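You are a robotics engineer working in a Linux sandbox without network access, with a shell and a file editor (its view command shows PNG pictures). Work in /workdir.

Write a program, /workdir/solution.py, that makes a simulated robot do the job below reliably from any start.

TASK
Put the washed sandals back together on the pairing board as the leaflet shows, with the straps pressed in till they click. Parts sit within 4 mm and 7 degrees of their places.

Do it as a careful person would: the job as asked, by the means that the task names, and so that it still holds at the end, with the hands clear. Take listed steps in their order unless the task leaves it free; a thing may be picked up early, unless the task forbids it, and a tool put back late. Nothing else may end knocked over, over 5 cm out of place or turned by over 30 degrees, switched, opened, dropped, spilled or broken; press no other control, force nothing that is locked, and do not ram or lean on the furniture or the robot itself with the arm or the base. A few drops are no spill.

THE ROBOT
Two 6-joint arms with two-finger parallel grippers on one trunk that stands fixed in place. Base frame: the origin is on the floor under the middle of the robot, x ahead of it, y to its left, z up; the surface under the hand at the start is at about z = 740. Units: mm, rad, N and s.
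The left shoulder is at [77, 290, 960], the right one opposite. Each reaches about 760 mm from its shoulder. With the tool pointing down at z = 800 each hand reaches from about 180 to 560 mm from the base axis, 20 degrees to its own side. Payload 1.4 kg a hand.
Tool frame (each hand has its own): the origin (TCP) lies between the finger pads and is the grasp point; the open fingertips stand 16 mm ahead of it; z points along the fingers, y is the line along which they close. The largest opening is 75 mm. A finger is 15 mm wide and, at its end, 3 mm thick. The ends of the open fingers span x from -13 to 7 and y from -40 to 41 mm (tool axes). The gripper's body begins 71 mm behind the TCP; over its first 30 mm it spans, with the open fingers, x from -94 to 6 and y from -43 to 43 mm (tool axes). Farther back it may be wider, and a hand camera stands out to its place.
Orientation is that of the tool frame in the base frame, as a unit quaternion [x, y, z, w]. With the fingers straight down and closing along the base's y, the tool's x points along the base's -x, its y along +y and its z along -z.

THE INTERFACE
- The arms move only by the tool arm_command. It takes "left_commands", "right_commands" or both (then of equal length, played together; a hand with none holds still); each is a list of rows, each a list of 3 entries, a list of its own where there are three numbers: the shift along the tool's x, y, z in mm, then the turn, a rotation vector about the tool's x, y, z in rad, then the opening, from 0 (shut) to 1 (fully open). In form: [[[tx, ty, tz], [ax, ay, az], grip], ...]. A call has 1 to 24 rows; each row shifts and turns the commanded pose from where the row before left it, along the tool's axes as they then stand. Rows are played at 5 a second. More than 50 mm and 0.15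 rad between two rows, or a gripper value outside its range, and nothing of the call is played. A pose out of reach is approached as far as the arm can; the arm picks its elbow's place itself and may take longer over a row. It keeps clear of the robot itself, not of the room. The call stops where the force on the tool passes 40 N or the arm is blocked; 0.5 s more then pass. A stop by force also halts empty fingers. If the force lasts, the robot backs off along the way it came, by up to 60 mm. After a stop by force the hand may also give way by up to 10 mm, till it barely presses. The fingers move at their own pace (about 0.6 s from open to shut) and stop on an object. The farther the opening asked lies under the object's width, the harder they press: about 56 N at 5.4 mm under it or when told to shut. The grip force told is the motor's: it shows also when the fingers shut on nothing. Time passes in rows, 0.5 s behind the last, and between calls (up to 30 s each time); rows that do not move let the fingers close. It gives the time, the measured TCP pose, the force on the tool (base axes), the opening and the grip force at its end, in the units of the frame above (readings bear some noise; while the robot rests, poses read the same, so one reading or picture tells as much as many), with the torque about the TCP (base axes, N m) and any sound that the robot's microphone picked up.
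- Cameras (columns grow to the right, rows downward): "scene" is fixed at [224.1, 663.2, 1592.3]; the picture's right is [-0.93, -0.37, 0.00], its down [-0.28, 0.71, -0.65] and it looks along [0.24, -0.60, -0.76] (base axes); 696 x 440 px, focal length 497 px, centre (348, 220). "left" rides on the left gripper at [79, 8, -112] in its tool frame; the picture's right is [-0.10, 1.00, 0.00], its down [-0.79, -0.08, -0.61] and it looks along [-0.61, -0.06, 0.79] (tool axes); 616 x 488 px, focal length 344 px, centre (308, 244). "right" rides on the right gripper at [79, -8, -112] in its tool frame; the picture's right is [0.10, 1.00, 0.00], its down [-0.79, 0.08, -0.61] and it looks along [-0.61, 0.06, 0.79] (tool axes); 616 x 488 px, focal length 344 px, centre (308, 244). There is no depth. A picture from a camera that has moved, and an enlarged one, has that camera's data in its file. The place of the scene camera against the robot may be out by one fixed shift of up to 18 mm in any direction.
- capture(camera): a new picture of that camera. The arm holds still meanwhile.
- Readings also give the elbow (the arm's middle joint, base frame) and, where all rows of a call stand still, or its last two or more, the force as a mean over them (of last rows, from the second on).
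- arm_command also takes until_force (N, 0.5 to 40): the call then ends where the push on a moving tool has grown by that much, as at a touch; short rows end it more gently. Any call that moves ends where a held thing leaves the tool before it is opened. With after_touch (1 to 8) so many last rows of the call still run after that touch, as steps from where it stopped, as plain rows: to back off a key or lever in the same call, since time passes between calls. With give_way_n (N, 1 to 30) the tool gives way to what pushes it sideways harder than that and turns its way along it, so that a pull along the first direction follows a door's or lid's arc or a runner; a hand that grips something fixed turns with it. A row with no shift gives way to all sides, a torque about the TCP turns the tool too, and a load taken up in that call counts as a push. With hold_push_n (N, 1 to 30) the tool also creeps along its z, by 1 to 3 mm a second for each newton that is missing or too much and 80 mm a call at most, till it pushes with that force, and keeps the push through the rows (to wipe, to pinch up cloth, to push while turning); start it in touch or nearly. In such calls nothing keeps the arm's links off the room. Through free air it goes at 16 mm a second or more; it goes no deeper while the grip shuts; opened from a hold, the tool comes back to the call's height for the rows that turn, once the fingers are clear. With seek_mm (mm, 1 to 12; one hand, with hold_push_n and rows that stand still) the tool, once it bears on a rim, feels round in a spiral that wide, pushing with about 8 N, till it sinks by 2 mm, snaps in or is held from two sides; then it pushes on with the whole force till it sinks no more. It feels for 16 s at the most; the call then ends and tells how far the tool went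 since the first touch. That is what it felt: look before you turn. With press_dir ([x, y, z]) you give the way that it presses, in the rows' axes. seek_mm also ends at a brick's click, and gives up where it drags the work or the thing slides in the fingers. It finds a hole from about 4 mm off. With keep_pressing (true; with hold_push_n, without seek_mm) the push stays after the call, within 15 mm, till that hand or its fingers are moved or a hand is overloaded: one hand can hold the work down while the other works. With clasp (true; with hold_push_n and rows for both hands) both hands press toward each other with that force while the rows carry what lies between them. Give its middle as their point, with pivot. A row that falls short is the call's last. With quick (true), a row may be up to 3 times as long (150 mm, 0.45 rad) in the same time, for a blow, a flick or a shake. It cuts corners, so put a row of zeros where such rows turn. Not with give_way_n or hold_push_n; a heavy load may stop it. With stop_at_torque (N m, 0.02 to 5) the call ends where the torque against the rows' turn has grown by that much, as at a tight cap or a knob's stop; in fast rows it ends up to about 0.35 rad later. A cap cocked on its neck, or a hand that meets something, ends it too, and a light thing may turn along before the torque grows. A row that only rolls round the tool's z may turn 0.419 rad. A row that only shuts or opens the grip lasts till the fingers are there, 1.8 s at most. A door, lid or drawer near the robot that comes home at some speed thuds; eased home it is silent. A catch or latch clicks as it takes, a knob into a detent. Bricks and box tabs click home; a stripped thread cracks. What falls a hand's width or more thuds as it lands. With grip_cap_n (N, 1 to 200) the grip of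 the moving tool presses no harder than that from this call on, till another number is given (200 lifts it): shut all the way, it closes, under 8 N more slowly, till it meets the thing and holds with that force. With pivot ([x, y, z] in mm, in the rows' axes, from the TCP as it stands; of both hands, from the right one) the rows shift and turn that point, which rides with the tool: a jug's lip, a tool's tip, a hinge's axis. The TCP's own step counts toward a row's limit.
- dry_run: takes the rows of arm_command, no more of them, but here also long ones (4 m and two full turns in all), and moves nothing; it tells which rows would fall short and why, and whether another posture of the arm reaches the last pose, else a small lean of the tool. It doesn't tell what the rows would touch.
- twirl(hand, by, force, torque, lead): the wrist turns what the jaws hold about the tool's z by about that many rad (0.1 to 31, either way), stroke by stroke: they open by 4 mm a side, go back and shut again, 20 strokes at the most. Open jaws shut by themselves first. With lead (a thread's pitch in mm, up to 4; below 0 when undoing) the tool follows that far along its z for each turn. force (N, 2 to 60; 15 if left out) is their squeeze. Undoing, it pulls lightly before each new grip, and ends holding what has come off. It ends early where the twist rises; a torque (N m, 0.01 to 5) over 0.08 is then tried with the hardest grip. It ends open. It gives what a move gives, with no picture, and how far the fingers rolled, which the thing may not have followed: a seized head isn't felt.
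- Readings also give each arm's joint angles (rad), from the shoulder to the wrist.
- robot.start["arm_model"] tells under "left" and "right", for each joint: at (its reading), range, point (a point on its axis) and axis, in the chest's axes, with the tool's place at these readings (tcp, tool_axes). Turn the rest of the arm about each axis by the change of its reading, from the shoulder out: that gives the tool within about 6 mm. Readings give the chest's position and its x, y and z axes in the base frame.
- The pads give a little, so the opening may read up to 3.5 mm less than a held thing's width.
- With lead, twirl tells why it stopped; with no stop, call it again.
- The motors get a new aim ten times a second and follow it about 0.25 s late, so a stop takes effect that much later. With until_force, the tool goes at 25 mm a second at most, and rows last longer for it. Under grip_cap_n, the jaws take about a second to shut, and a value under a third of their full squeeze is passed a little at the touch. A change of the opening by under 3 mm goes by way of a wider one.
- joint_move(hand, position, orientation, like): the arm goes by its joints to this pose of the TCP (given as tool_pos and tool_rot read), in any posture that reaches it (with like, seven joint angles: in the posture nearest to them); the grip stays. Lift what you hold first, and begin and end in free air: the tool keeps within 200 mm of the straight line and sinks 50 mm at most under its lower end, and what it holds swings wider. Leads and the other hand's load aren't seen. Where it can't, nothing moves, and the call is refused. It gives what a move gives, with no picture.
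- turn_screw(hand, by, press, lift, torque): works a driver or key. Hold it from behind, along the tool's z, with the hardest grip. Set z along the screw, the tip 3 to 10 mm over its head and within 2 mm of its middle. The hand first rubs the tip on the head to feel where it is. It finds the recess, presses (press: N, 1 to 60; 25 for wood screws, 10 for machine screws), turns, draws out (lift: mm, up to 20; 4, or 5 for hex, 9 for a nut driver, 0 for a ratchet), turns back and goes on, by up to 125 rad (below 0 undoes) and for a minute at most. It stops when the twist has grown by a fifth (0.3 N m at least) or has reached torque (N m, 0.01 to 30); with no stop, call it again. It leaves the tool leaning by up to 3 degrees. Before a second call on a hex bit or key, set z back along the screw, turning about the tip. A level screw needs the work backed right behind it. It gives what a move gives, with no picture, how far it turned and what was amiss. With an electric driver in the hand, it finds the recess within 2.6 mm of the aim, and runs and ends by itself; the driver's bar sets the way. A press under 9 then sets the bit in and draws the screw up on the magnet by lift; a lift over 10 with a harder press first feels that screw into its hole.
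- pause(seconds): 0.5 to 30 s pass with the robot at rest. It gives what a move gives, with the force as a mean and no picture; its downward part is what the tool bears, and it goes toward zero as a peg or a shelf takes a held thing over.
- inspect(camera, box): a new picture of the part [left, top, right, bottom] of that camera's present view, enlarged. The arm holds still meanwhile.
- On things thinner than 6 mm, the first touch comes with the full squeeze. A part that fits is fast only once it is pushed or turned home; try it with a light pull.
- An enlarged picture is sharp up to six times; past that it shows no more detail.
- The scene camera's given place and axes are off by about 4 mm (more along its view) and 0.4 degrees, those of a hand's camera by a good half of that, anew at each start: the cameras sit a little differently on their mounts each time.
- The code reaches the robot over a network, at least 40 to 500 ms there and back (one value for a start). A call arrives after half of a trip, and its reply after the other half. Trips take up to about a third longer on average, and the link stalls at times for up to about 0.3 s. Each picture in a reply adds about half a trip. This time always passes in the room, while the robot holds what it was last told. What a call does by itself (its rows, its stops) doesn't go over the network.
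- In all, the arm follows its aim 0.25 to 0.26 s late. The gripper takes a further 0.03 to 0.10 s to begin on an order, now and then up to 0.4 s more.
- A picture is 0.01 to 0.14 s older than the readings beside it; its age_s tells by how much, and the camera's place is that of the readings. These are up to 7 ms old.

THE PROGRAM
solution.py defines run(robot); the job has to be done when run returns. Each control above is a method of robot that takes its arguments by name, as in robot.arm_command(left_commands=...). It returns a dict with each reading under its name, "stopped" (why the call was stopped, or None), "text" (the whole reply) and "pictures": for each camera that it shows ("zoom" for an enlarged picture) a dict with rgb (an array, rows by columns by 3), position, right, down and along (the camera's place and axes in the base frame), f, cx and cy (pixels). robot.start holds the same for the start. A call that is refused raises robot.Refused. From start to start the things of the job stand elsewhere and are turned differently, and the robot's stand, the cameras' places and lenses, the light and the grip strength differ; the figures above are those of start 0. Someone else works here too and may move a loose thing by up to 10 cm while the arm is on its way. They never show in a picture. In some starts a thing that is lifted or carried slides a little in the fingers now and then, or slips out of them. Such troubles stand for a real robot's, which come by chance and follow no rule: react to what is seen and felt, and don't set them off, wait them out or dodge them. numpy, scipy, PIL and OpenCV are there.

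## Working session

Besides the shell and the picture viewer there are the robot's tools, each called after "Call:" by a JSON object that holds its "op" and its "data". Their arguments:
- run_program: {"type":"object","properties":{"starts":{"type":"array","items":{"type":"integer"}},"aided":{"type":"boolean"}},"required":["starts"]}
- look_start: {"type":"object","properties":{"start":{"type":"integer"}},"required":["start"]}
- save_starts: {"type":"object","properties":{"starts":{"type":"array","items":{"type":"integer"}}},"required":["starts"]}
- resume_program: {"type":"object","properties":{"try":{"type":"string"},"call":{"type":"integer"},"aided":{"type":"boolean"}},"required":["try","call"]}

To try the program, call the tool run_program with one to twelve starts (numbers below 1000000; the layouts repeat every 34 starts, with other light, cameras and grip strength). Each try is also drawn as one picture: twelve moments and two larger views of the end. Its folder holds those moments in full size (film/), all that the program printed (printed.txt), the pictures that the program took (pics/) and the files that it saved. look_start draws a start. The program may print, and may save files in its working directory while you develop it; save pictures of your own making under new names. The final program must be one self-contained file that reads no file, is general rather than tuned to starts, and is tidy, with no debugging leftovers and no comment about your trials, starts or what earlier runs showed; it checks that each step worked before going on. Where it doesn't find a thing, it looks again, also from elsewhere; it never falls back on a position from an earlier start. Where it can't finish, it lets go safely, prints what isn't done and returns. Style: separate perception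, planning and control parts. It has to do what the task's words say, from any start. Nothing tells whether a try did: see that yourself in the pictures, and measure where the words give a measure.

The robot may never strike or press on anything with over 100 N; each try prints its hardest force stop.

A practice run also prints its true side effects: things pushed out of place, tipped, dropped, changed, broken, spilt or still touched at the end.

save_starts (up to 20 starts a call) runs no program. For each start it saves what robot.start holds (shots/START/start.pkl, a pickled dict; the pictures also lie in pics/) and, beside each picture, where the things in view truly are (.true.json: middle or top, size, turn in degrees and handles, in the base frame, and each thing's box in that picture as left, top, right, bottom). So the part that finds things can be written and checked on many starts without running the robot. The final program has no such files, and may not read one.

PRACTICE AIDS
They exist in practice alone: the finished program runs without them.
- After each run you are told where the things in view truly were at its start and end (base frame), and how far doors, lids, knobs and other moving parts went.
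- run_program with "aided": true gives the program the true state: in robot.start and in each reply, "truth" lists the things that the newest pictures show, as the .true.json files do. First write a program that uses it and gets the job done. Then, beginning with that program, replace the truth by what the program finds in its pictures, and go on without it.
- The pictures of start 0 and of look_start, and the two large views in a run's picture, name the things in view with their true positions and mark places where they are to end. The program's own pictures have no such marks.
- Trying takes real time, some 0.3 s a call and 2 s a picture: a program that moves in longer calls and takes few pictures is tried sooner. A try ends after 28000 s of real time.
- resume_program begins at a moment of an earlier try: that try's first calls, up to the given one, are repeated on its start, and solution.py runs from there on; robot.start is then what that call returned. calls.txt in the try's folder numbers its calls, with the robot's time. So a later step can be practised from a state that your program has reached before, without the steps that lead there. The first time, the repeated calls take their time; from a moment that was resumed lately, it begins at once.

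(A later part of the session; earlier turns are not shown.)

```bash
cd /workdir; cat > survey.py <<'E'
import json,pickle,glob,numpy as np
for s in range(40):
    d=pickle.load(open(f'shots/{s}/start.pkl','rb'))
    t=json.load(open(f'shots/{s}/pics/000_scene.true.json'))['things']
    p=d['pictures']['scene']
    print(s,'scene',p['position'],p['f'],p['rgb'].shape,'hand f',d['pictures']['left']['f'],d['pictures']['right']['f'],d['pictures']['left']['rgb'].shape,d['left_tool_pos'],d['right_tool_pos'],d['chest position'])
    for x in t: print('    ',x['name'].ljust(22),x.get('centre'),x.get('size'),x.get('yaw'),x.get('tilt'))
E
python3 survey.py
```

```text
0 scene [ 224.1  663.2 1592.3] 497.0 (440, 696, 3) hand f 344.0 344.0 (488, 616, 3) [311.9, 122.1, 986.2] [354.5, -172.3, 959.2] [0.2, 0.1, 960.1]
     left sandal sole       [432.0, 232.0, 748.0] [193.0, 95.0, 16.0] 174.0 0
     left cork footbed      [493.0, -397.0, 747.0] [183.0, 66.0, 14.0] -46.0 0
     right sandal sole      [542.0, -225.0, 748.0] [192.0, 95.0, 16.0] 178.0 0
     right cork footbed     [485.0, 338.0, 747.0] [183.0, 66.0, 14.0] 0.0 0
     yellow toe strap       [374.0, 106.0, 764.0] [28.0, 87.0, 48.0] 4.0 0
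     red instep strap       [535.0, 434.0, 772.0] [28.0, 75.0, 64.0] -102.0 0
     yellow toe strap       [396.0, -42.0, 764.0] [28.0, 87.0, 48.0] -131.0 0
     red instep strap       [641.0, -433.0, 772.0] [28.0, 75.0, 64.0] 150.0 0
1 scene [ 143.7 -786.3 1475.8] 564.6 (440, 696, 3) hand f 344.0 344.0 (488, 616, 3) [286.5, 429.2, 988.2] [317.1, -234.3, 1026.0] [-0.0, -0.0, 960.0]
     left sandal sole       [563.0, 183.0, 748.0] [193.0, 95.0, 16.0] -1.0 0
     left cork footbed      [543.0, -475.0, 747.0] [183.0, 66.0, 14.0] 169.0 0
     right sandal sole      [517.0, -303.0, 748.0] [192.0, 95.0, 16.0] 5.0 0
     right cork footbed     [532.0, 395.0, 747.0] [183.0, 66.0, 14.0] 6.0 0
     yellow toe strap       [395.0, -30.0, 764.0] [28.0, 87.0, 48.0] -34.0 0
     red instep strap       [716.0, 299.0, 772.0] [28.0, 75.0, 64.0] -105.0 0
     yellow toe strap       [408.0, -182.0, 764.0] [28.0, 87.0, 48.0] 174.0 0
     red instep strap       [677.0, -351.0, 772.0] [28.0, 75.0, 64.0] -91.0 0
     red scrap tray         [540.0, 600.0, 752.0] [130.0, 100.0, 25.0] -90.0 0
2 scene [ 102.1  877.8 1521.1] 449.1 (440, 696, 3) hand f 344.0 344.0 (488, 616, 3) [321.6, 228.5, 958.7] [271.3, -25.9, 959.4] [-0.0, 0.1, 960.0]
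     left sandal sole       [476.0, 320.0, 748.0] [193.0, 95.0, 16.0] -18.0 0
     left cork footbed      [401.0, -244.0, 747.0] [183.0, 66.0, 14.0] 0.0 0
     right sandal sole      [418.0, -105.0, 748.0] [192.0, 95.0, 16.0] -13.0 0
     right cork footbed     [326.0, 554.0, 747.0] [183.0, 66.0, 14.0] 80.0 0
     yellow toe strap       [317.0, 126.0, 765.0] [28.0, 87.0, 48.0] -161.0 6
     red instep strap       [471.0, 490.0, 772.0] [28.0, 75.0, 64.0] -172.0 0
     yellow toe strap       [261.0, -14.0, 764.0] [28.0, 87.0, 48.0] 179.0 0
     leaflet                [675.0, 50.0, 883.0] [420.0, 145.0, 287.0] -90.0 0
3 scene [ 100.3 -877.3 1398.3] 558.7 (440, 696, 3) hand f 344.0 344.0 (488, 616, 3) [323.0, 93.1, 959.0] [286.5, -170.1, 991.0] [-0.1, -0.1, 960.1]
     left sandal sole       [406.0, 145.0, 748.0] [193.0, 95.0, 16.0] 38.0 0
     left cork footbed      [422.0, -482.0, 747.0] [183.0, 66.0, 14.0] 128.0 0
     right sandal sole      [456.0, -246.0, 748.0] [192.0, 95.0, 16.0] -2.0 0
     right cork footbed     [393.0, 367.0, 747.0] [183.0, 66.0, 14.0] 20.0 0
     yellow toe strap       [299.0, -198.0, 764.0] [28.0, 87.0, 48.0] -1.0 0
     red instep strap       [675.0, 230.0, 772.0] [28.0, 75.0, 64.0] -138.0 0
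     yellow toe strap       [298.0, -48.0, 764.0] [28.0, 87.0, 48.0] -123.0 0
     red instep strap       [620.0, -382.0, 772.0] [28.0, 75.0, 64.0] -38.0 0
     leaflet                [667.0, -56.0, 883.0] [420.0, 145.0, 287.0] -91.0 0
4 scene [-105.8  769.8 2263. ] 604.4 (440, 696, 3) hand f 344.0 344.0 (488, 616, 3) [272.3, 12.6, 961.2] [333.2, -315.1, 958.9] [-0.0, -0.2, 959.9]
     left sandal sole       [538.0, 122.0, 748.0] [193.0, 95.0, 16.0] -9.0 0
     left cork footbed      [483.0, -542.0, 747.0] [183.0, 66.0, 14.0] 13.0 0
     right sandal sole      [519.0, -342.0, 748.0] [192.0, 95.0, 16.0] -22.0 0
     right cork footbed     [496.0, 263.0, 747.0] [183.0, 66.0, 14.0] -15.0 0
     yellow toe strap       [384.0, -95.0, 764.0] [28.0, 87.0, 48.0] 29.0 0
     red instep strap       [396.0, 134.0, 772.0] [28.0, 75.0, 64.0] 167.0 0
     yellow toe strap       [362.0, -254.0, 764.0] [28.0, 87.0, 48.0] -12.0 0
     red instep strap       [677.0, -470.0, 772.0] [28.0, 75.0, 64.0] -163.0 0
5 scene [ 249.3  574.5 1701.1] 438.5 (440, 696, 3) hand f 344.0 344.0 (488, 616, 3) [254.9, 469.1, 1006.9] [303.2, -138.4, 980.3] [0.1, 0.2, 960.0]
     left sandal sole       [531.0, 239.0, 748.0] [193.0, 95.0, 16.0] -6.0 0
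     left cork footbed      [541.0, -352.0, 747.0] [183.0, 66.0, 14.0] 165.0 0
     right sandal sole      [560.0, -209.0, 748.0] [192.0, 95.0, 16.0] 6.0 0
     right cork footbed     [570.0, 452.0, 747.0] [183.0, 66.0, 14.0] -130.0 0
     yellow toe strap       [418.0, 97.0, 764.0] [28.0, 87.0, 48.0] -1.0 0
     red instep strap       [754.0, 377.0, 772.0] [28.0, 75.0, 64.0] 142.0 0
     yellow toe strap       [415.0, -12.0, 765.0] [28.0, 87.0, 48.0] -22.0 6
     red instep strap       [766.0, -285.0, 772.0] [28.0, 75.0, 64.0] 129.0 0
     red scrap tray         [540.0, 650.0, 752.0] [130.0, 100.0, 25.0] -90.0 0
6 scene [ 186.6 -718.2 1528.9] 604.4 (440, 696, 3) hand f 344.0 344.0 (488, 616, 3) [286.1, 177.2, 1002.3] [305.9, -133.4, 959.6] [0.1, 0.1, 960.0]
     left sandal sole       [449.0, 226.0, 748.0] [193.0, 95.0, 16.0] -16.0 0
     left cork footbed      [451.0, -341.0, 747.0] [183.0, 66.0, 14.0] 167.0 0
     right sandal sole      [401.0, -201.0, 748.0] [192.0, 95.0, 16.0] -168.0 0
     right cork footbed     [367.0, 426.0, 747.0] [183.0, 66.0, 14.0] 88.0 0
     yellow toe strap       [285.0, 121.0, 764.0] [28.0, 87.0, 48.0] 162.0 0
     red instep strap       [503.0, 405.0, 772.0] [28.0, 75.0, 64.0] -121.0 0
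     yellow toe strap       [293.0, -14.0, 764.0] [28.0, 87.0, 48.0] 167.0 0
     red instep strap       [667.0, -353.0, 772.0] [28.0, 75.0, 64.0] 172.0 0
     leaflet                [669.0, -5.0, 883.0] [420.0, 145.0, 287.0] -89.0 0
7 scene [-115.5 -641.4 1971.1] 604.4 (440, 696, 3) hand f 344.0 344.0 (488, 616, 3) [306.4, 126.6, 959.4] [327.1, -220.4, 959.0] [-0.0, -0.0, 960.0]
     left sandal sole       [486.0, 164.0, 748.0] [193.0, 95.0, 16.0] -3.0 0
     left cork footbed      [506.0, -457.0, 747.0] [183.0, 66.0, 14.0] -145.0 0
     right sandal sole      [570.0, -248.0, 748.0] [192.0, 95.0, 16.0] 27.0 0
     right cork footbed     [453.0, 387.0, 747.0] [183.0, 66.0, 14.0] -129.0 0
     yellow toe strap       [440.0, 70.0, 754.0] [28.0, 87.0, 48.0] 140.0 90
     red instep strap       [622.0, 324.0, 772.0] [28.0, 75.0, 64.0] 131.0 0
     yellow toe strap       [390.0, -161.0, 764.0] [28.0, 87.0, 48.0] 38.0 0
     red instep strap       [715.0, -370.0, 772.0] [28.0, 75.0, 64.0] 99.0 0
8 scene [-160.4 -787.6 1062.1] 598.9 (440, 696, 3) hand f 344.0 344.0 (488, 616, 3) [290.5, 416.4, 957.5] [226.9, -504.8, 1014.4] [0.0, -0.1, 960.2]
     left sandal sole       [551.0, 111.0, 748.0] [193.0, 95.0, 16.0] -172.0 0
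     left cork footbed      [497.0, -460.0, 747.0] [183.0, 66.0, 14.0] -160.0 0
     right sandal sole      [493.0, -321.0, 748.0] [192.0, 95.0, 16.0] -3.0 0
     right cork footbed     [485.0, 288.0, 747.0] [183.0, 66.0, 14.0] 174.0 0
     yellow toe strap       [374.0, 3.0, 764.0] [28.0, 87.0, 48.0] 26.0 0
     red instep strap       [728.0, 226.0, 772.0] [28.0, 75.0, 64.0] 175.0 0
     yellow toe strap       [419.0, -192.0, 764.0] [28.0, 87.0, 48.0] -6.0 0
     red instep strap       [640.0, -470.0, 772.0] [28.0, 75.0, 64.0] 163.0 0
     red scrap tray         [540.0, 550.0, 752.0] [130.0, 100.0, 25.0] -90.0 0
     steel sieve            [445.0, -735.0, 748.0] [110.0, 76.0, 16.0] -90.0 0
9 scene [ 150.  -515.7 1639.7] 475.9 (440, 696, 3) hand f 344.0 344.0 (488, 616, 3) [325.8, 225.4, 958.5] [292.4, -411.9, 955.0] [0.0, 0.1, 960.1]
     left sandal sole       [491.0, 336.0, 748.0] [193.0, 95.0, 16.0] -9.0 0
     left cork footbed      [466.0, -307.0, 747.0] [183.0, 66.0, 14.0] 0.0 0
     right sandal sole      [480.0, -125.0, 748.0] [192.0, 95.0, 16.0] 0.0 0
     right cork footbed     [418.0, 559.0, 747.0] [183.0, 66.0, 14.0] 106.0 0
     yellow toe strap       [494.0, -41.0, 765.0] [28.0, 87.0, 48.0] -85.0 6
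     red instep strap       [667.0, 413.0, 772.0] [28.0, 75.0, 64.0] 65.0 0
     yellow toe strap       [348.0, 274.0, 764.0] [28.0, 87.0, 48.0] -5.0 0
     red instep strap       [646.0, -223.0, 772.0] [28.0, 75.0, 64.0] -159.0 0
     steel sieve            [395.0, -535.0, 748.0] [110.0, 76.0, 16.0] -90.0 0
     wooden draining board  [540.0, -535.0, 748.0] [150.0, 140.0, 16.0] -90.0 0
     blue roller brush      [573.0, -535.0, 771.0] [149.0, 47.0, 47.0] -90.0 0
     leaflet                [721.0, 99.0, 883.0] [420.0, 145.0, 287.0] -91.0 0
10 scene [  82.5  -92.6 1802.9] 573.7 (440, 696, 3) hand f 344.0 344.0 (488, 616, 3) [296.3, 156.4, 986.7] [310.5, -128.5, 962.3] [0.3, 0.0, 960.0]
     left sandal sole       [411.0, 275.0, 748.0] [193.0, 95.0, 16.0] 175.0 0
     left cork footbed      [457.0, -391.0, 747.0] [183.0, 66.0, 14.0] 98.0 0
     right sandal sole      [392.0, -175.0, 748.0] [192.0, 95.0, 16.0] -25.0 0
     right cork footbed     [421.0, 406.0, 747.0] [183.0, 66.0, 14.0] 177.0 0
     yellow toe strap       [378.0, 113.0, 765.0] [28.0, 87.0, 48.0] 4.0 6
     red instep strap       [658.0, 367.0, 772.0] [28.0, 75.0, 64.0] 67.0 0
     yellow toe strap       [344.0, -48.0, 764.0] [28.0, 87.0, 48.0] -101.0 0
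     red instep strap       [616.0, -256.0, 772.0] [28.0, 75.0, 64.0] 155.0 0
     leaflet                [719.0, 57.0, 883.0] [420.0, 145.0, 287.0] -91.0 0
11 scene [  16.3  783.  1502. ] 563.4 (440, 696, 3) hand f 344.0 344.0 (488, 616, 3) [352.8, 179.4, 959.6] [302.9, -138.4, 959.2] [0.1, 0.1, 959.8]
     left sandal sole       [474.0, 256.0, 748.0] [193.0, 95.0, 16.0] 173.0 0
     left cork footbed      [410.0, -398.0, 747.0] [183.0, 66.0, 14.0] -74.0 0
     right sandal sole      [515.0, -183.0, 748.0] [192.0, 95.0, 16.0] -10.0 0
     right cork footbed     [494.0, 493.0, 747.0] [183.0, 66.0, 14.0] 106.0 0
     yellow toe strap       [356.0, -156.0, 764.0] [28.0, 87.0, 48.0] 3.0 0
     red instep strap       [645.0, 406.0, 772.0] [28.0, 75.0, 64.0] -148.0 0
     yellow toe strap       [343.0, 54.0, 764.0] [28.0, 87.0, 48.0] 24.0 0
     red instep strap       [567.0, -328.0, 772.0] [28.0, 75.0, 64.0] 36.0 0
     leaflet                [715.0, 60.0, 883.0] [420.0, 145.0, 287.0] -91.0 0
12 scene [  35.9 1112.6 1629.7] 604.4 (440, 696, 3) hand f 344.0 344.0 (488, 616, 3) [299.1, 147.0, 1023.9] [258.7, -467.1, 1018.5] [0.1, 0.1, 960.2]
     left sandal sole       [424.0, 289.0, 748.0] [193.0, 95.0, 16.0] -38.0 0
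     left cork footbed      [531.0, -355.0, 747.0] [183.0, 66.0, 14.0] 169.0 0
     right sandal sole      [514.0, -157.0, 748.0] [192.0, 95.0, 16.0] 176.0 0
     right cork footbed     [459.0, 490.0, 747.0] [183.0, 66.0, 14.0] -33.0 0
     yellow toe strap       [401.0, 18.0, 764.0] [28.0, 87.0, 48.0] 173.0 0
     red instep strap       [595.0, 267.0, 772.0] [28.0, 75.0, 64.0] -122.0 0
     yellow toe strap       [482.0, -263.0, 764.0] [28.0, 87.0, 48.0] -99.0 0
     red instep strap       [605.0, -255.0, 772.0] [28.0, 75.0, 64.0] 65.0 0
     steel sieve            [445.0, -585.0, 748.0] [110.0, 76.0, 16.0] -90.0 0
     red drain bung         [542.0, -585.0, 760.0] [22.0, 22.0, 22.0] -90.0 0
     wooden draining board  [590.0, -585.0, 748.0] [150.0, 140.0, 16.0] -90.0 0
13 scene [  -9.   943.6 1671. ] 604.4 (440, 696, 3) hand f 344.0 344.0 (488, 616, 3) [349.0, 184.9, 959.2] [339.4, -499.1, 958.7] [0.0, 0.1, 960.0]
     left sandal sole       [461.0, 265.0, 748.0] [193.0, 95.0, 16.0] -2.0 0
     left cork footbed      [461.0, -384.0, 747.0] [183.0, 66.0, 14.0] 20.0 0
     right sandal sole      [438.0, -200.0, 748.0] [192.0, 95.0, 16.0] -14.0 0
     right cork footbed     [494.0, 413.0, 747.0] [183.0, 66.0, 14.0] -176.0 0
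     yellow toe strap       [344.0, 152.0, 764.0] [28.0, 87.0, 48.0] -53.0 0
     red instep strap       [644.0, 322.0, 772.0] [28.0, 75.0, 64.0] 105.0 0
     yellow toe strap       [351.0, -97.0, 764.0] [28.0, 87.0, 48.0] 85.0 0
     red instep strap       [669.0, -221.0, 772.0] [28.0, 75.0, 64.0] -4.0 0
     steel sieve            [395.0, -585.0, 748.0] [110.0, 76.0, 16.0] -90.0 0
     red drain bung         [492.0, -585.0, 760.0] [22.0, 22.0, 22.0] -90.0 0
     wooden draining board  [540.0, -585.0, 748.0] [150.0, 140.0, 16.0] -90.0 0
     blue roller brush      [573.0, -585.0, 771.0] [149.0, 47.0, 47.0] -90.0 0
     leaflet                [718.0, -590.0, 883.0] [420.0, 145.0, 287.0] -90.0 0
     leaflet                [721.0, 50.0, 883.0] [420.0, 145.0, 287.0] -90.0 0
14 scene [-343.4 1166.8 1941.7] 604.4 (440, 696, 3) hand f 344.0 344.0 (488, 616, 3) [348.8, 187.7, 959.9] [301.4, -141.8, 959.2] [-0.0, 0.0, 960.0]
     left sandal sole       [581.0, 252.0, 748.0] [193.0, 95.0, 16.0] 5.0 0
     left cork footbed      [465.0, -437.0, 747.0] [183.0, 66.0, 14.0] -80.0 0
     right sandal sole      [575.0, -230.0, 748.0] [192.0, 95.0, 16.0] -5.0 0
     right cork footbed     [513.0, 465.0, 747.0] [183.0, 66.0, 14.0] 157.0 0
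     yellow toe strap       [426.0, 147.0, 764.0] [28.0, 87.0, 48.0] 94.0 0
     red instep strap       [691.0, 353.0, 772.0] [28.0, 75.0, 64.0] 99.0 0
     yellow toe strap       [481.0, -141.0, 765.0] [28.0, 87.0, 48.0] -86.0 5
     red instep strap       [392.0, -199.0, 772.0] [28.0, 75.0, 64.0] 166.0 0
15 scene [ 110.8 -640.4 1535. ] 508.4 (440, 696, 3) hand f 344.0 344.0 (488, 616, 3) [263.4, 461.4, 1019.1] [305.9, -133.1, 959.8] [0.1, 0.0, 960.1]
     left sandal sole       [413.0, 227.0, 748.0] [193.0, 95.0, 16.0] -170.0 0
     left cork footbed      [421.0, -386.0, 747.0] [183.0, 66.0, 14.0] 154.0 0
     right sandal sole      [393.0, -186.0, 748.0] [192.0, 95.0, 16.0] -180.0 0
     right cork footbed     [402.0, 425.0, 747.0] [183.0, 66.0, 14.0] 4.0 0
     yellow toe strap       [343.0, 33.0, 764.0] [28.0, 87.0, 48.0] -86.0 0
     red instep strap       [713.0, 259.0, 772.0] [28.0, 75.0, 64.0] 0.0 0
     yellow toe strap       [330.0, -65.0, 764.0] [28.0, 87.0, 48.0] -1.0 0
     red instep strap       [573.0, -215.0, 772.0] [28.0, 75.0, 64.0] -98.0 0
     red scrap tray         [490.0, 650.0, 752.0] [130.0, 100.0, 25.0] -90.0 0
     leaflet                [719.0, -131.0, 883.0] [420.0, 145.0, 287.0] -88.0 0
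16 scene [ 109.6 -502.5 1702.5] 431.9 (440, 696, 3) hand f 344.0 344.0 (488, 616, 3) [273.5, 445.4, 1002.0] [307.6, -540.2, 961.1] [-0.1, -0.1, 960.0]
     left sandal sole       [568.0, 165.0, 748.0] [193.0, 95.0, 16.0] -3.0 0
     left cork footbed      [499.0, -436.0, 747.0] [183.0, 66.0, 14.0] 2.0 0
     right sandal sole      [578.0, -252.0, 748.0] [192.0, 95.0, 16.0] -166.0 0
     right cork footbed     [579.0, 277.0, 747.0] [183.0, 66.0, 14.0] 0.0 0
     yellow toe strap       [405.0, 70.0, 764.0] [28.0, 87.0, 48.0] -143.0 0
     red instep strap       [428.0, 410.0, 772.0] [28.0, 75.0, 64.0] -151.0 0
     yellow toe strap       [385.0, -111.0, 764.0] [28.0, 87.0, 48.0] 21.0 0
     red instep strap       [409.0, -205.0, 772.0] [28.0, 75.0, 64.0] -85.0 0
     steel sieve            [445.0, -685.0, 748.0] [110.0, 76.0, 16.0] -90.0 0
     red drain bung         [542.0, -685.0, 760.0] [22.0, 22.0, 22.0] -90.0 0
< truncated lines 179-263 >
... 161.0 0
     right sandal sole      [522.0, -240.0, 748.0] [192.0, 95.0, 16.0] 161.0 0
     right cork footbed     [450.0, 441.0, 747.0] [183.0, 66.0, 14.0] 48.0 0
     yellow toe strap       [341.0, -80.0, 764.0] [28.0, 87.0, 48.0] 12.0 0
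     red instep strap       [598.0, 358.0, 772.0] [28.0, 75.0, 64.0] 167.0 0
     yellow toe strap       [336.0, -214.0, 764.0] [28.0, 87.0, 48.0] 22.0 0
     red instep strap       [667.0, -329.0, 772.0] [28.0, 75.0, 64.0] -13.0 0
     red scrap tray         [490.0, 650.0, 752.0] [130.0, 100.0, 25.0] -90.0 0
     leaflet                [724.0, 7.0, 883.0] [420.0, 145.0, 287.0] -90.0 0
25 scene [-129.2 -754.  1980.9] 604.4 (440, 696, 3) hand f 344.0 344.0 (488, 616, 3) [260.7, 81.0, 991.6] [347.0, -186.0, 959.1] [0.1, -0.0, 960.0]
     left sandal sole       [495.0, 290.0, 748.0] [193.0, 95.0, 16.0] -95.0 0
     left cork footbed      [440.0, -463.0, 747.0] [183.0, 66.0, 14.0] 33.0 0
     right sandal sole      [430.0, -275.0, 748.0] [192.0, 95.0, 16.0] 0.0 0
     right cork footbed     [312.0, 352.0, 747.0] [183.0, 66.0, 14.0] -107.0 0
     yellow toe strap       [517.0, -197.0, 764.0] [28.0, 87.0, 48.0] 97.0 0
     red instep strap       [333.0, 193.0, 772.0] [28.0, 75.0, 64.0] 53.0 0
     yellow toe strap       [283.0, -96.0, 764.0] [28.0, 87.0, 48.0] -29.0 0
     red instep strap       [287.0, -246.0, 772.0] [28.0, 75.0, 64.0] 24.0 0
     leaflet                [668.0, -41.0, 883.0] [420.0, 145.0, 287.0] -88.0 0
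26 scene [ 136.5  692.2 1560.8] 486.9 (440, 696, 3) hand f 344.0 344.0 (488, 616, 3) [308.2, 123.8, 992.6] [319.0, -93.8, 959.9] [-0.0, 0.1, 960.1]
     left sandal sole       [490.0, 211.0, 748.0] [193.0, 95.0, 16.0] -6.0 0
     left cork footbed      [450.0, -404.0, 747.0] [183.0, 66.0, 14.0] 27.0 0
     right sandal sole      [498.0, -202.0, 748.0] [192.0, 95.0, 16.0] -27.0 0
     right cork footbed     [456.0, 423.0, 747.0] [183.0, 66.0, 14.0] 110.0 0
     yellow toe strap       [345.0, 195.0, 764.0] [28.0, 87.0, 48.0] 171.0 0
     red instep strap       [726.0, 294.0, 772.0] [28.0, 75.0, 64.0] -61.0 0
     yellow toe strap       [338.0, -61.0, 764.0] [28.0, 87.0, 48.0] -22.0 0
     red instep strap       [730.0, -343.0, 772.0] [28.0, 75.0, 64.0] -68.0 0
     leaflet                [719.0, 0.0, 883.0] [420.0, 145.0, 287.0] -90.0 0
27 scene [  33.4 -446.2 1708.6] 507.2 (440, 696, 3) hand f 344.0 344.0 (488, 616, 3) [288.0, 168.8, 982.1] [275.4, -442.3, 958.0] [0.1, 0.1, 960.0]
     left sandal sole       [430.0, 275.0, 748.0] [193.0, 95.0, 16.0] 0.0 0
     left cork footbed      [364.0, -368.0, 747.0] [183.0, 66.0, 14.0] -154.0 0
     right sandal sole      [445.0, -169.0, 748.0] [192.0, 95.0, 16.0] -16.0 0
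     right cork footbed     [426.0, 481.0, 747.0] [183.0, 66.0, 14.0] -91.0 0
     yellow toe strap       [297.0, 83.0, 764.0] [28.0, 87.0, 48.0] 46.0 0
     red instep strap       [277.0, 235.0, 772.0] [28.0, 75.0, 64.0] -136.0 0
     yellow toe strap       [301.0, -55.0, 764.0] [28.0, 87.0, 48.0] 8.0 0
     red instep strap       [510.0, -299.0, 772.0] [28.0, 75.0, 64.0] -18.0 0
     steel sieve            [345.0, -585.0, 748.0] [110.0, 76.0, 16.0] -90.0 0
     red drain bung         [442.0, -585.0, 760.0] [22.0, 22.0, 22.0] -90.0 0
     wooden draining board  [490.0, -585.0, 748.0] [150.0, 140.0, 16.0] -90.0 0
     blue roller brush      [523.0, -585.0, 771.0] [149.0, 47.0, 47.0] -90.0 0
     leaflet                [670.0, 64.0, 883.0] [420.0, 145.0, 287.0] -90.0 0
     leaflet                [668.0, -590.0, 883.0] [420.0, 145.0, 287.0] -90.0 0
28 scene [ 175.6 -782.6 1482.9] 535.5 (440, 696, 3) hand f 344.0 344.0 (488, 616, 3) [258.4, 462.4, 956.4] [351.2, -177.6, 960.0] [-0.0, 0.1, 959.9]
     left sandal sole       [511.0, 249.0, 748.0] [193.0, 95.0, 16.0] -167.0 0
     left cork footbed      [532.0, -435.0, 747.0] [183.0, 66.0, 14.0] 16.0 0
     right sandal sole      [552.0, -212.0, 748.0] [192.0, 95.0, 16.0] 98.0 0
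     right cork footbed     [517.0, 366.0, 747.0] [183.0, 66.0, 14.0] 0.0 0
     yellow toe strap       [399.0, 103.0, 764.0] [28.0, 87.0, 48.0] 166.0 0
     red instep strap       [567.0, 478.0, 772.0] [28.0, 75.0, 64.0] 63.0 0
     yellow toe strap       [403.0, -159.0, 764.0] [28.0, 87.0, 48.0] -116.0 0
     red instep strap       [416.0, -311.0, 772.0] [28.0, 75.0, 64.0] 81.0 0
     red scrap tray         [540.0, 700.0, 752.0] [130.0, 100.0, 25.0] -90.0 0
29 scene [ -114.7 -1244.7  1938.2] 604.4 (440, 696, 3) hand f 344.0 344.0 (488, 616, 3) [298.7, 548.5, 961.1] [277.4, -437.5, 956.3] [-0.0, 0.0, 959.9]
     left sandal sole       [498.0, 270.0, 748.0] [193.0, 95.0, 16.0] -3.0 0
     left cork footbed      [501.0, -379.0, 747.0] [183.0, 66.0, 14.0] 112.0 0
     right sandal sole      [475.0, -154.0, 748.0] [192.0, 95.0, 16.0] -7.0 0
     right cork footbed     [531.0, 418.0, 747.0] [183.0, 66.0, 14.0] -149.0 0
     yellow toe strap       [380.0, 97.0, 764.0] [28.0, 87.0, 48.0] 8.0 0
     red instep strap       [643.0, 246.0, 772.0] [28.0, 75.0, 64.0] -154.0 0
     yellow toe strap       [390.0, -11.0, 764.0] [28.0, 87.0, 48.0] -10.0 0
     red instep strap       [744.0, -289.0, 772.0] [28.0, 75.0, 64.0] 55.0 0
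     steel sieve            [445.0, -585.0, 748.0] [110.0, 76.0, 16.0] -90.0 0
     red scrap tray         [540.0, 700.0, 752.0] [130.0, 100.0, 25.0] -90.0 0
     red drain bung         [542.0, -585.0, 760.0] [22.0, 22.0, 22.0] -90.0 0
     wooden draining board  [590.0, -585.0, 748.0] [150.0, 140.0, 16.0] -90.0 0
     blue roller brush      [623.0, -585.0, 771.0] [149.0, 47.0, 47.0] -90.0 0
30 scene [ 103.7 -399.2 1680.5] 604.4 (440, 696, 3) hand f 344.0 344.0 (488, 616, 3) [257.7, 301.2, 958.1] [305.0, -380.5, 953.0] [-0.0, -0.1, 960.2]
     left sandal sole       [437.0, 316.0, 748.0] [193.0, 95.0, 16.0] 10.0 0
     left cork footbed      [497.0, -305.0, 747.0] [183.0, 66.0, 14.0] 87.0 0
     right sandal sole      [425.0, -126.0, 748.0] [192.0, 95.0, 16.0] -13.0 0
     right cork footbed     [691.0, 407.0, 747.0] [183.0, 66.0, 14.0] -179.0 0
     yellow toe strap       [364.0, 450.0, 764.0] [28.0, 87.0, 48.0] -120.0 0
     red instep strap       [499.0, 563.0, 772.0] [28.0, 75.0, 64.0] 153.0 0
     yellow toe strap       [345.0, 49.0, 764.0] [28.0, 87.0, 48.0] 10.0 0
     red instep strap       [586.0, -146.0, 772.0] [28.0, 75.0, 64.0] -14.0 0
     steel sieve            [395.0, -535.0, 748.0] [110.0, 76.0, 16.0] -90.0 0
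     red drain bung         [492.0, -535.0, 760.0] [22.0, 22.0, 22.0] -90.0 0
     wooden draining board  [540.0, -535.0, 748.0] [150.0, 140.0, 16.0] -90.0 0
     leaflet                [718.0, -540.0, 883.0] [420.0, 145.0, 287.0] -90.0 0
31 scene [ -135.3 -1339.6  1889.3] 604.4 (440, 696, 3) hand f 344.0 344.0 (488, 616, 3) [307.0, 128.9, 959.3] [320.4, -86.3, 959.9] [0.2, -0.1, 960.1]
     left sandal sole       [470.0, 177.0, 748.0] [193.0, 95.0, 16.0] 1.0 0
     left cork footbed      [433.0, -439.0, 747.0] [183.0, 66.0, 14.0] -147.0 0
     right sandal sole      [450.0, -235.0, 748.0] [192.0, 95.0, 16.0] -28.0 0
     right cork footbed     [422.0, 368.0, 747.0] [183.0, 66.0, 14.0] 46.0 0
     yellow toe strap       [335.0, 121.0, 764.0] [28.0, 87.0, 48.0] -10.0 0
     red instep strap       [620.0, 289.0, 772.0] [28.0, 75.0, 64.0] -168.0 0
     yellow toe strap       [445.0, 90.0, 765.0] [28.0, 87.0, 48.0] 92.0 5
     red instep strap       [669.0, -389.0, 772.0] [28.0, 75.0, 64.0] -117.0 0
     leaflet                [725.0, -57.0, 883.0] [420.0, 145.0, 287.0] -90.0 0
32 scene [ 178.   774.8 1382.1] 499.4 (440, 696, 3) hand f 344.0 344.0 (488, 616, 3) [309.0, 120.6, 960.2] [257.8, -469.6, 956.2] [-0.0, 0.1, 960.2]
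     left sandal sole       [528.0, 184.0, 748.0] [193.0, 95.0, 16.0] 3.0 0
     left cork footbed      [456.0, -424.0, 747.0] [183.0, 66.0, 14.0] -36.0 0
     right sandal sole      [519.0, -268.0, 748.0] [192.0, 95.0, 16.0] -4.0 0
     right cork footbed     [442.0, 363.0, 747.0] [183.0, 66.0, 14.0] 42.0 0
     yellow toe strap       [341.0, -26.0, 764.0] [28.0, 87.0, 48.0] 74.0 0
     red instep strap       [724.0, 258.0, 772.0] [28.0, 75.0, 64.0] 177.0 0
     yellow toe strap       [340.0, 93.0, 764.0] [28.0, 87.0, 48.0] -21.0 0
     red instep strap       [682.0, -345.0, 772.0] [28.0, 75.0, 64.0] 95.0 0
     steel sieve            [395.0, -685.0, 748.0] [110.0, 76.0, 16.0] -90.0 0
     red drain bung         [492.0, -685.0, 760.0] [22.0, 22.0, 22.0] -90.0 0
     wooden draining board  [540.0, -685.0, 748.0] [150.0, 140.0, 16.0] -90.0 0
     blue roller brush      [573.0, -685.0, 771.0] [149.0, 47.0, 47.0] -90.0 0
33 scene [-243.3 -643.6 1867.1] 604.4 (440, 696, 3) hand f 344.0 344.0 (488, 616, 3) [323.7, 227.1, 1008.6] [283.4, -430.3, 986.1] [0.1, -0.1, 959.8]
     left sandal sole       [364.0, 276.0, 748.0] [193.0, 95.0, 16.0] -7.0 0
     left cork footbed      [408.0, -392.0, 747.0] [183.0, 66.0, 14.0] 9.0 0
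     right sandal sole      [438.0, -182.0, 748.0] [192.0, 95.0, 16.0] 14.0 0
     right cork footbed     [376.0, 461.0, 747.0] [183.0, 66.0, 14.0] 31.0 0
     yellow toe strap       [325.0, 130.0, 764.0] [28.0, 87.0, 48.0] 178.0 0
     red instep strap       [627.0, 369.0, 772.0] [28.0, 75.0, 64.0] -167.0 0
     yellow toe strap       [276.0, 8.0, 764.0] [28.0, 87.0, 48.0] 3.0 0
     red instep strap       [673.0, -210.0, 772.0] [28.0, 75.0, 64.0] -170.0 0
     steel sieve            [345.0, -585.0, 748.0] [110.0, 76.0, 16.0] -90.0 0
     red drain bung         [442.0, -585.0, 760.0] [22.0, 22.0, 22.0] -90.0 0
     wooden draining board  [490.0, -585.0, 748.0] [150.0, 140.0, 16.0] -90.0 0
     blue roller brush      [523.0, -585.0, 771.0] [149.0, 47.0, 47.0] -90.0 0
     leaflet                [672.0, 99.0, 883.0] [420.0, 145.0, 287.0] -91.0 0
     leaflet                [668.0, -590.0, 883.0] [420.0, 145.0, 287.0] -90.0 0
34 scene [ 150.9 -645.5 1614. ] 516.7 (440, 696, 3) hand f 344.0 344.0 (488, 616, 3) [312.6, 111.5, 960.0] [264.9, -454.7, 957.0] [0.1, 0.2, 959.9]
     left sandal sole       [432.0, 232.0, 748.0] [193.0, 95.0, 16.0] 174.0 0
     left cork footbed      [493.0, -397.0, 747.0] [183.0, 66.0, 14.0] -46.0 0
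     right sandal sole      [542.0, -225.0, 748.0] [192.0, 95.0, 16.0] 178.0 0
     right cork footbed     [485.0, 338.0, 747.0] [183.0, 66.0, 14.0] 0.0 0
     yellow toe strap       [374.0, 106.0, 764.0] [28.0, 87.0, 48.0] 4.0 0
     red instep strap       [535.0, 434.0, 772.0] [28.0, 75.0, 64.0] -102.0 0
     yellow toe strap       [396.0, -42.0, 764.0] [28.0, 87.0, 48.0] -131.0 0
     red instep strap       [641.0, -433.0, 772.0] [28.0, 75.0, 64.0] 150.0 0
     steel sieve            [445.0, -635.0, 748.0] [110.0, 76.0, 16.0] -90.0 0
     wooden draining board  [590.0, -635.0, 748.0] [150.0, 140.0, 16.0] -90.0 0
     blue roller brush      [623.0, -635.0, 771.0] [149.0, 47.0, 47.0] -90.0 0
35 scene [ 255.7  541.2 1678.2] 436.4 (440, 696, 3) hand f 344.0 344.0 (488, 616, 3) [286.7, 428.6, 1014.4] [318.3, -231.7, 959.1] [-0.0, 0.0, 960.0]
     left sandal sole       [563.0, 183.0, 748.0] [193.0, 95.0, 16.0] -1.0 0
     left cork footbed      [543.0, -475.0, 747.0] [183.0, 66.0, 14.0] 169.0 0
     right sandal sole      [517.0, -303.0, 748.0] [192.0, 95.0, 16.0] 5.0 0
     right cork footbed     [532.0, 395.0, 747.0] [183.0, 66.0, 14.0] 6.0 0
     yellow toe strap       [395.0, -30.0, 764.0] [28.0, 87.0, 48.0] -34.0 0
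     red instep strap       [716.0, 299.0, 772.0] [28.0, 75.0, 64.0] -105.0 0
     yellow toe strap       [408.0, -182.0, 764.0] [28.0, 87.0, 48.0] 174.0 0
     red instep strap       [677.0, -351.0, 772.0] [28.0, 75.0, 64.0] -91.0 0
     red scrap tray         [540.0, 600.0, 752.0] [130.0, 100.0, 25.0] -90.0 0
36 scene [-358.7 -615.  2331.1] 604.4 (440, 696, 3) hand f 344.0 344.0 (488, 616, 3) [311.1, 244.9, 996.5] [270.9, -33.0, 986.6] [-0.0, -0.0, 960.0]
     left sandal sole       [476.0, 320.0, 748.0] [193.0, 95.0, 16.0] -18.0 0
     left cork footbed      [401.0, -244.0, 747.0] [183.0, 66.0, 14.0] 0.0 0
     right sandal sole      [418.0, -105.0, 748.0] [192.0, 95.0, 16.0] -13.0 0
     right cork footbed     [325.0, 554.0, 747.0] [183.0, 66.0, 14.0] 80.0 0
     yellow toe strap       [317.0, 126.0, 765.0] [28.0, 87.0, 48.0] -161.0 6
     red instep strap       [471.0, 490.0, 772.0] [28.0, 75.0, 64.0] -172.0 0
     yellow toe strap       [261.0, -13.0, 764.0] [28.0, 87.0, 48.0] 179.0 0
     red instep strap       [352.0, -346.0, 772.0] [28.0, 75.0, 64.0] -148.0 0
     leaflet                [675.0, 50.0, 883.0] [420.0, 145.0, 287.0] -90.0 0
37 scene [-327.9 -988.6 1568.7] 604.4 (440, 696, 3) hand f 344.0 344.0 (488, 616, 3) [270.9, 36.1, 960.3] [317.8, -233.1, 983.6] [0.0, -0.0, 959.9]
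     left sandal sole       [406.0, 145.0, 748.0] [193.0, 95.0, 16.0] 38.0 0
     left cork footbed      [422.0, -482.0, 747.0] [183.0, 66.0, 14.0] 128.0 0
     right sandal sole      [456.0, -246.0, 748.0] [192.0, 95.0, 16.0] -2.0 0
     right cork footbed     [393.0, 367.0, 747.0] [183.0, 66.0, 14.0] 20.0 0
     yellow toe strap       [299.0, -198.0, 764.0] [28.0, 87.0, 48.0] -1.0 0
     red instep strap       [675.0, 230.0, 772.0] [28.0, 75.0, 64.0] -138.0 0
     yellow toe strap       [298.0, -48.0, 764.0] [28.0, 87.0, 48.0] -123.0 0
     red instep strap       [620.0, -382.0, 772.0] [28.0, 75.0, 64.0] -38.0 0
     leaflet                [667.0, -56.0, 883.0] [420.0, 145.0, 287.0] -91.0 0
38 scene [ -266.  -1475.1  1724.7] 604.4 (440, 696, 3) hand f 344.0 344.0 (488, 616, 3) [271.2, 29.7, 960.6] [291.6, -265.0, 958.7] [0.0, 0.1, 959.9]
     left sandal sole       [538.0, 122.0, 748.0] [193.0, 95.0, 16.0] -9.0 0
     left cork footbed      [483.0, -542.0, 747.0] [183.0, 66.0, 14.0] 13.0 0
     right sandal sole      [519.0, -342.0, 748.0] [192.0, 95.0, 16.0] -22.0 0
     right cork footbed     [496.0, 263.0, 747.0] [183.0, 66.0, 14.0] -15.0 0
     yellow toe strap       [384.0, -95.0, 764.0] [28.0, 87.0, 48.0] 29.0 0
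     red instep strap       [396.0, 134.0, 772.0] [28.0, 75.0, 64.0] 167.0 0
     yellow toe strap       [362.0, -254.0, 764.0] [28.0, 87.0, 48.0] -12.0 0
     red instep strap       [677.0, -470.0, 772.0] [28.0, 75.0, 64.0] -163.0 0
39 scene [ 278.9 -703.6 1452.9] 508.0 (440, 696, 3) hand f 344.0 344.0 (488, 616, 3) [298.6, 150.1, 1014.0] [307.2, -126.2, 959.1] [-0.1, -0.0, 959.9]
     left sandal sole       [531.0, 239.0, 748.0] [193.0, 95.0, 16.0] -6.0 0
     left cork footbed      [541.0, -352.0, 747.0] [183.0, 66.0, 14.0] 165.0 0
     right sandal sole      [560.0, -209.0, 748.0] [192.0, 95.0, 16.0] 6.0 0
     right cork footbed     [570.0, 452.0, 747.0] [183.0, 66.0, 14.0] -130.0 0
     yellow toe strap       [418.0, 97.0, 764.0] [28.0, 87.0, 48.0] -1.0 0
     red instep strap       [754.0, 377.0, 772.0] [28.0, 75.0, 64.0] 142.0 0
     yellow toe strap       [415.0, -12.0, 765.0] [28.0, 87.0, 48.0] -22.0 6
     red instep strap       [766.0, -285.0, 772.0] [28.0, 75.0, 64.0] 129.0 0
```

```bash
cd /workdir; cat > solution.py <<'E'
def run(robot):
    for box in ([120,30,300,270],[160,90,280,180],[190,120,305,250],[240,155,385,275],[280,280,380,355],[225,320,335,385],[195,355,260,415],[355,240,405,300]):
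        r=robot.inspect(camera='scene',box=box)
        print(r['text'], r['pictures']['zoom']['rgb'].shape)
    for box in ([250,325,370,425],[370,100,490,200],[180,160,300,310],[0,120,150,250]):
        r=robot.inspect(camera='right',box=box)
    for box in ([370,85,500,260],[230,180,360,330],[540,210,616,295]):
        r=robot.inspect(camera='left',box=box)
    print(r.keys(), r.get('truth'))
E
```

```text
(no output)
```

Call:
{"op": "run_program", "data": {"starts": [0], "aided": true}}

```text
start 0: the program ran to its end; ended at 2 s after 15 calls; force stops 0; side effects: none; picture: runs/004_start0/film.png
truly, at the start (base frame, mm): left sandal sole middle [432.0, 232.0, 748.0], turned 174.0 degrees; left cork footbed middle [493.0, -397.0, 747.0], turned -46.0 degrees; right sandal sole middle [542.0, -225.0, 748.0], turned 178.0 degrees; right cork footbed middle [485.0, 338.0, 747.0], turned 0.0 degrees; yellow toe strap middle [374.0, 106.0, 764.0], turned 4.0 degrees; red instep strap middle [535.0, 434.0, 772.0], turned -102.0 degrees; yellow toe strap middle [396.0, -42.0, 764.0], turned -131.0 degrees; red instep strap middle [641.0, -433.0, 772.0], turned 150.0 degrees
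truly, at the end (base frame, mm): left sandal sole middle [432.0, 232.0, 748.0], turned 174.0 degrees; left cork footbed middle [493.0, -397.0, 747.0], turned -46.0 degrees; right sandal sole middle [542.0, -225.0, 748.0], turned 178.0 degrees; right cork footbed middle [485.0, 338.0, 747.0], turned 0.0 degrees; yellow toe strap middle [374.0, 106.0, 764.0], turned 4.0 degrees; red instep strap middle [535.0, 434.0, 772.0], turned -102.0 degrees; yellow toe strap middle [396.0, -42.0, 764.0], turned -131.0 degrees; red instep strap middle [641.0, -433.0, 772.0], turned 150.0 degrees
1.83 times; it has an f, cx and cy of its own (440, 696, 3)
4.89 times; it has an f, cx and cy of its own (440, 696, 3)
3.38 times; it has an f, cx and cy of its own (440, 696, 3)
3.67 times; it has an f, cx and cy of its own (440, 696, 3)
5.87 times; it has an f, cx and cy of its own (440, 696, 3)
6.33 times; it has an f, cx and cy of its own (440, 696, 3)
7.33 times; it has an f, cx and cy of its own (440, 696, 3)
7.33 times; it has an f, cx and cy of its own (440, 696, 3)
dict_keys(['stopped', 'text', '5.74 times; it has an f, cx and cy of its own', 'truth', 'pictures']) [{'name': 'left sandal sole', 'centre': [432.0, 232.0, 748.0], 'size': [193.0, 95.0, 16.0], 'yaw': 174.0, 'tilt': 0, 'foot_top_z': [740.0, 756.0]}, {'name': 'left cork footbed', 'centre': [493.0, -397.0, 747.0], 'size': [183.0, 66.0, 14.0], 'yaw': -46.0, 'tilt': 0, 'foot_top_z': [740.0, 754.0]}, {'name': 'right sandal sole', 'centre': [542.0, -225.0, 748.0], 'size': [192.0, 95.0, 16.0], 'yaw': 178.0, 'tilt': 0, 'foot_top_z': [740.0, 756.0]}, {'name': 'right cork footbed', 'centre': [485.0, 338.0, 747.0], 'size': [183.0, 66.0, 14.0], 'yaw': 0.0, 'tilt': 0, 'foot_top_z': [740.0, 754.0]}, {'name': 'yellow toe strap', 'centre':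 [374.0, 106.0, 764.0], 'size': [28.0, 87.0, 48.0], 'yaw': 4.0, 'tilt': 0, 'foot_top_z': [740.0, 788.0]}, {'name': 'red instep strap', 'centre': [535.0, 434.0, 772.0], 'size': [28.0, 75.0, 64.0], 'yaw': -102.0, 'tilt': 0, 'foot_top_z': [740.0, 804.0]}, {'name': 'yellow toe strap', 'centre': [396.0, -42.0, 764.0], 'size': [28.0, 87.0, 48.0], 'yaw': -131.0, 'tilt': 0, 'foot_top_z': [740.0, 788.0]}, {'name': 'red instep strap', 'centre': [641.0, -433.0, 772.0], 'size': [28.0, 75.0, 64.0], 'yaw': 150.0, 'tilt': 0, 'foot_top_z': [740.0, 804.0]}]
```

```bash
cd /workdir; ls -R runs/004_start0; cat runs/004_start0/calls.txt; cat > mont.py <<'E'
import sys
from PIL import Image
def mont(files,out,cols,scale=1.0):
    ims=[Image.open(f).convert('RGB') for f in files]
    ims=[i.resize((int(i.width*scale),int(i.height*scale)),Image.LANCZOS) for i in ims]
    w=max(i.width for i in ims);h=max(i.height for i in ims)
    rows=(len(ims)+cols-1)//cols
    M=Image.new('RGB',(w*cols,h*rows))
    for k,i in enumerate(ims): M.paste(i,((k%cols)*w,(k//cols)*h))
    M.save(out)
if __name__=='__main__':
    mont(sys.argv[4:],sys.argv[1],int(sys.argv[2]),float(sys.argv[3]))
E
mkdir -p tmp; python3 mont.py tmp/a.png 2 1 $(ls runs/004_start0/pics/*zoom*.png | head -4);  python3 mont.py tmp/b.png 2 1 $(ls runs/004_start0/pics/*zoom*.png | sed -n 5,8p); python3 mont.py tmp/c.png 3 1 $(ls runs/004_start0/pics/*zoom*.png | sed -n 9,14p)
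```

```text
runs/004_start0:
calls.txt
film
film.png
pics
printed.txt
solution.py

runs/004_start0/film:
00_0s.png
01_0s.png
02_0s.png
03_0s.png
04_0s.png
05_0s.png
06_2s.png
07_2s.png
08_2s.png
09_2s.png
10_2s.png
11_2s.png

runs/004_start0/pics:
000_left.json
000_left.png
000_right.json
000_right.png
000_scene.json
000_scene.png
001_zoom.json
001_zoom.png
002_zoom.json
002_zoom.png
003_zoom.json
003_zoom.png
004_zoom.json
004_zoom.png
005_zoom.json
005_zoom.png
006_zoom.json
006_zoom.png
007_zoom.json
007_zoom.png
008_zoom.json
008_zoom.png
009_zoom.json
009_zoom.png
010_zoom.json
010_zoom.png
011_zoom.json
011_zoom.png
012_zoom.json
012_zoom.png
013_zoom.json
013_zoom.png
014_zoom.json
014_zoom.png
015_zoom.json
015_zoom.png
1 0.1 s inspect
2 0.2 s inspect
3 0.3 s inspect
4 0.4 s inspect
5 0.5 s inspect
6 0.6 s inspect
7 0.7 s inspect
8 0.9 s inspect
9 1.0 s inspect
10 1.1 s inspect
11 1.2 s inspect
12 1.3 s inspect
13 1.4 s inspect
14 1.5 s inspect
15 1.6 s inspect
```

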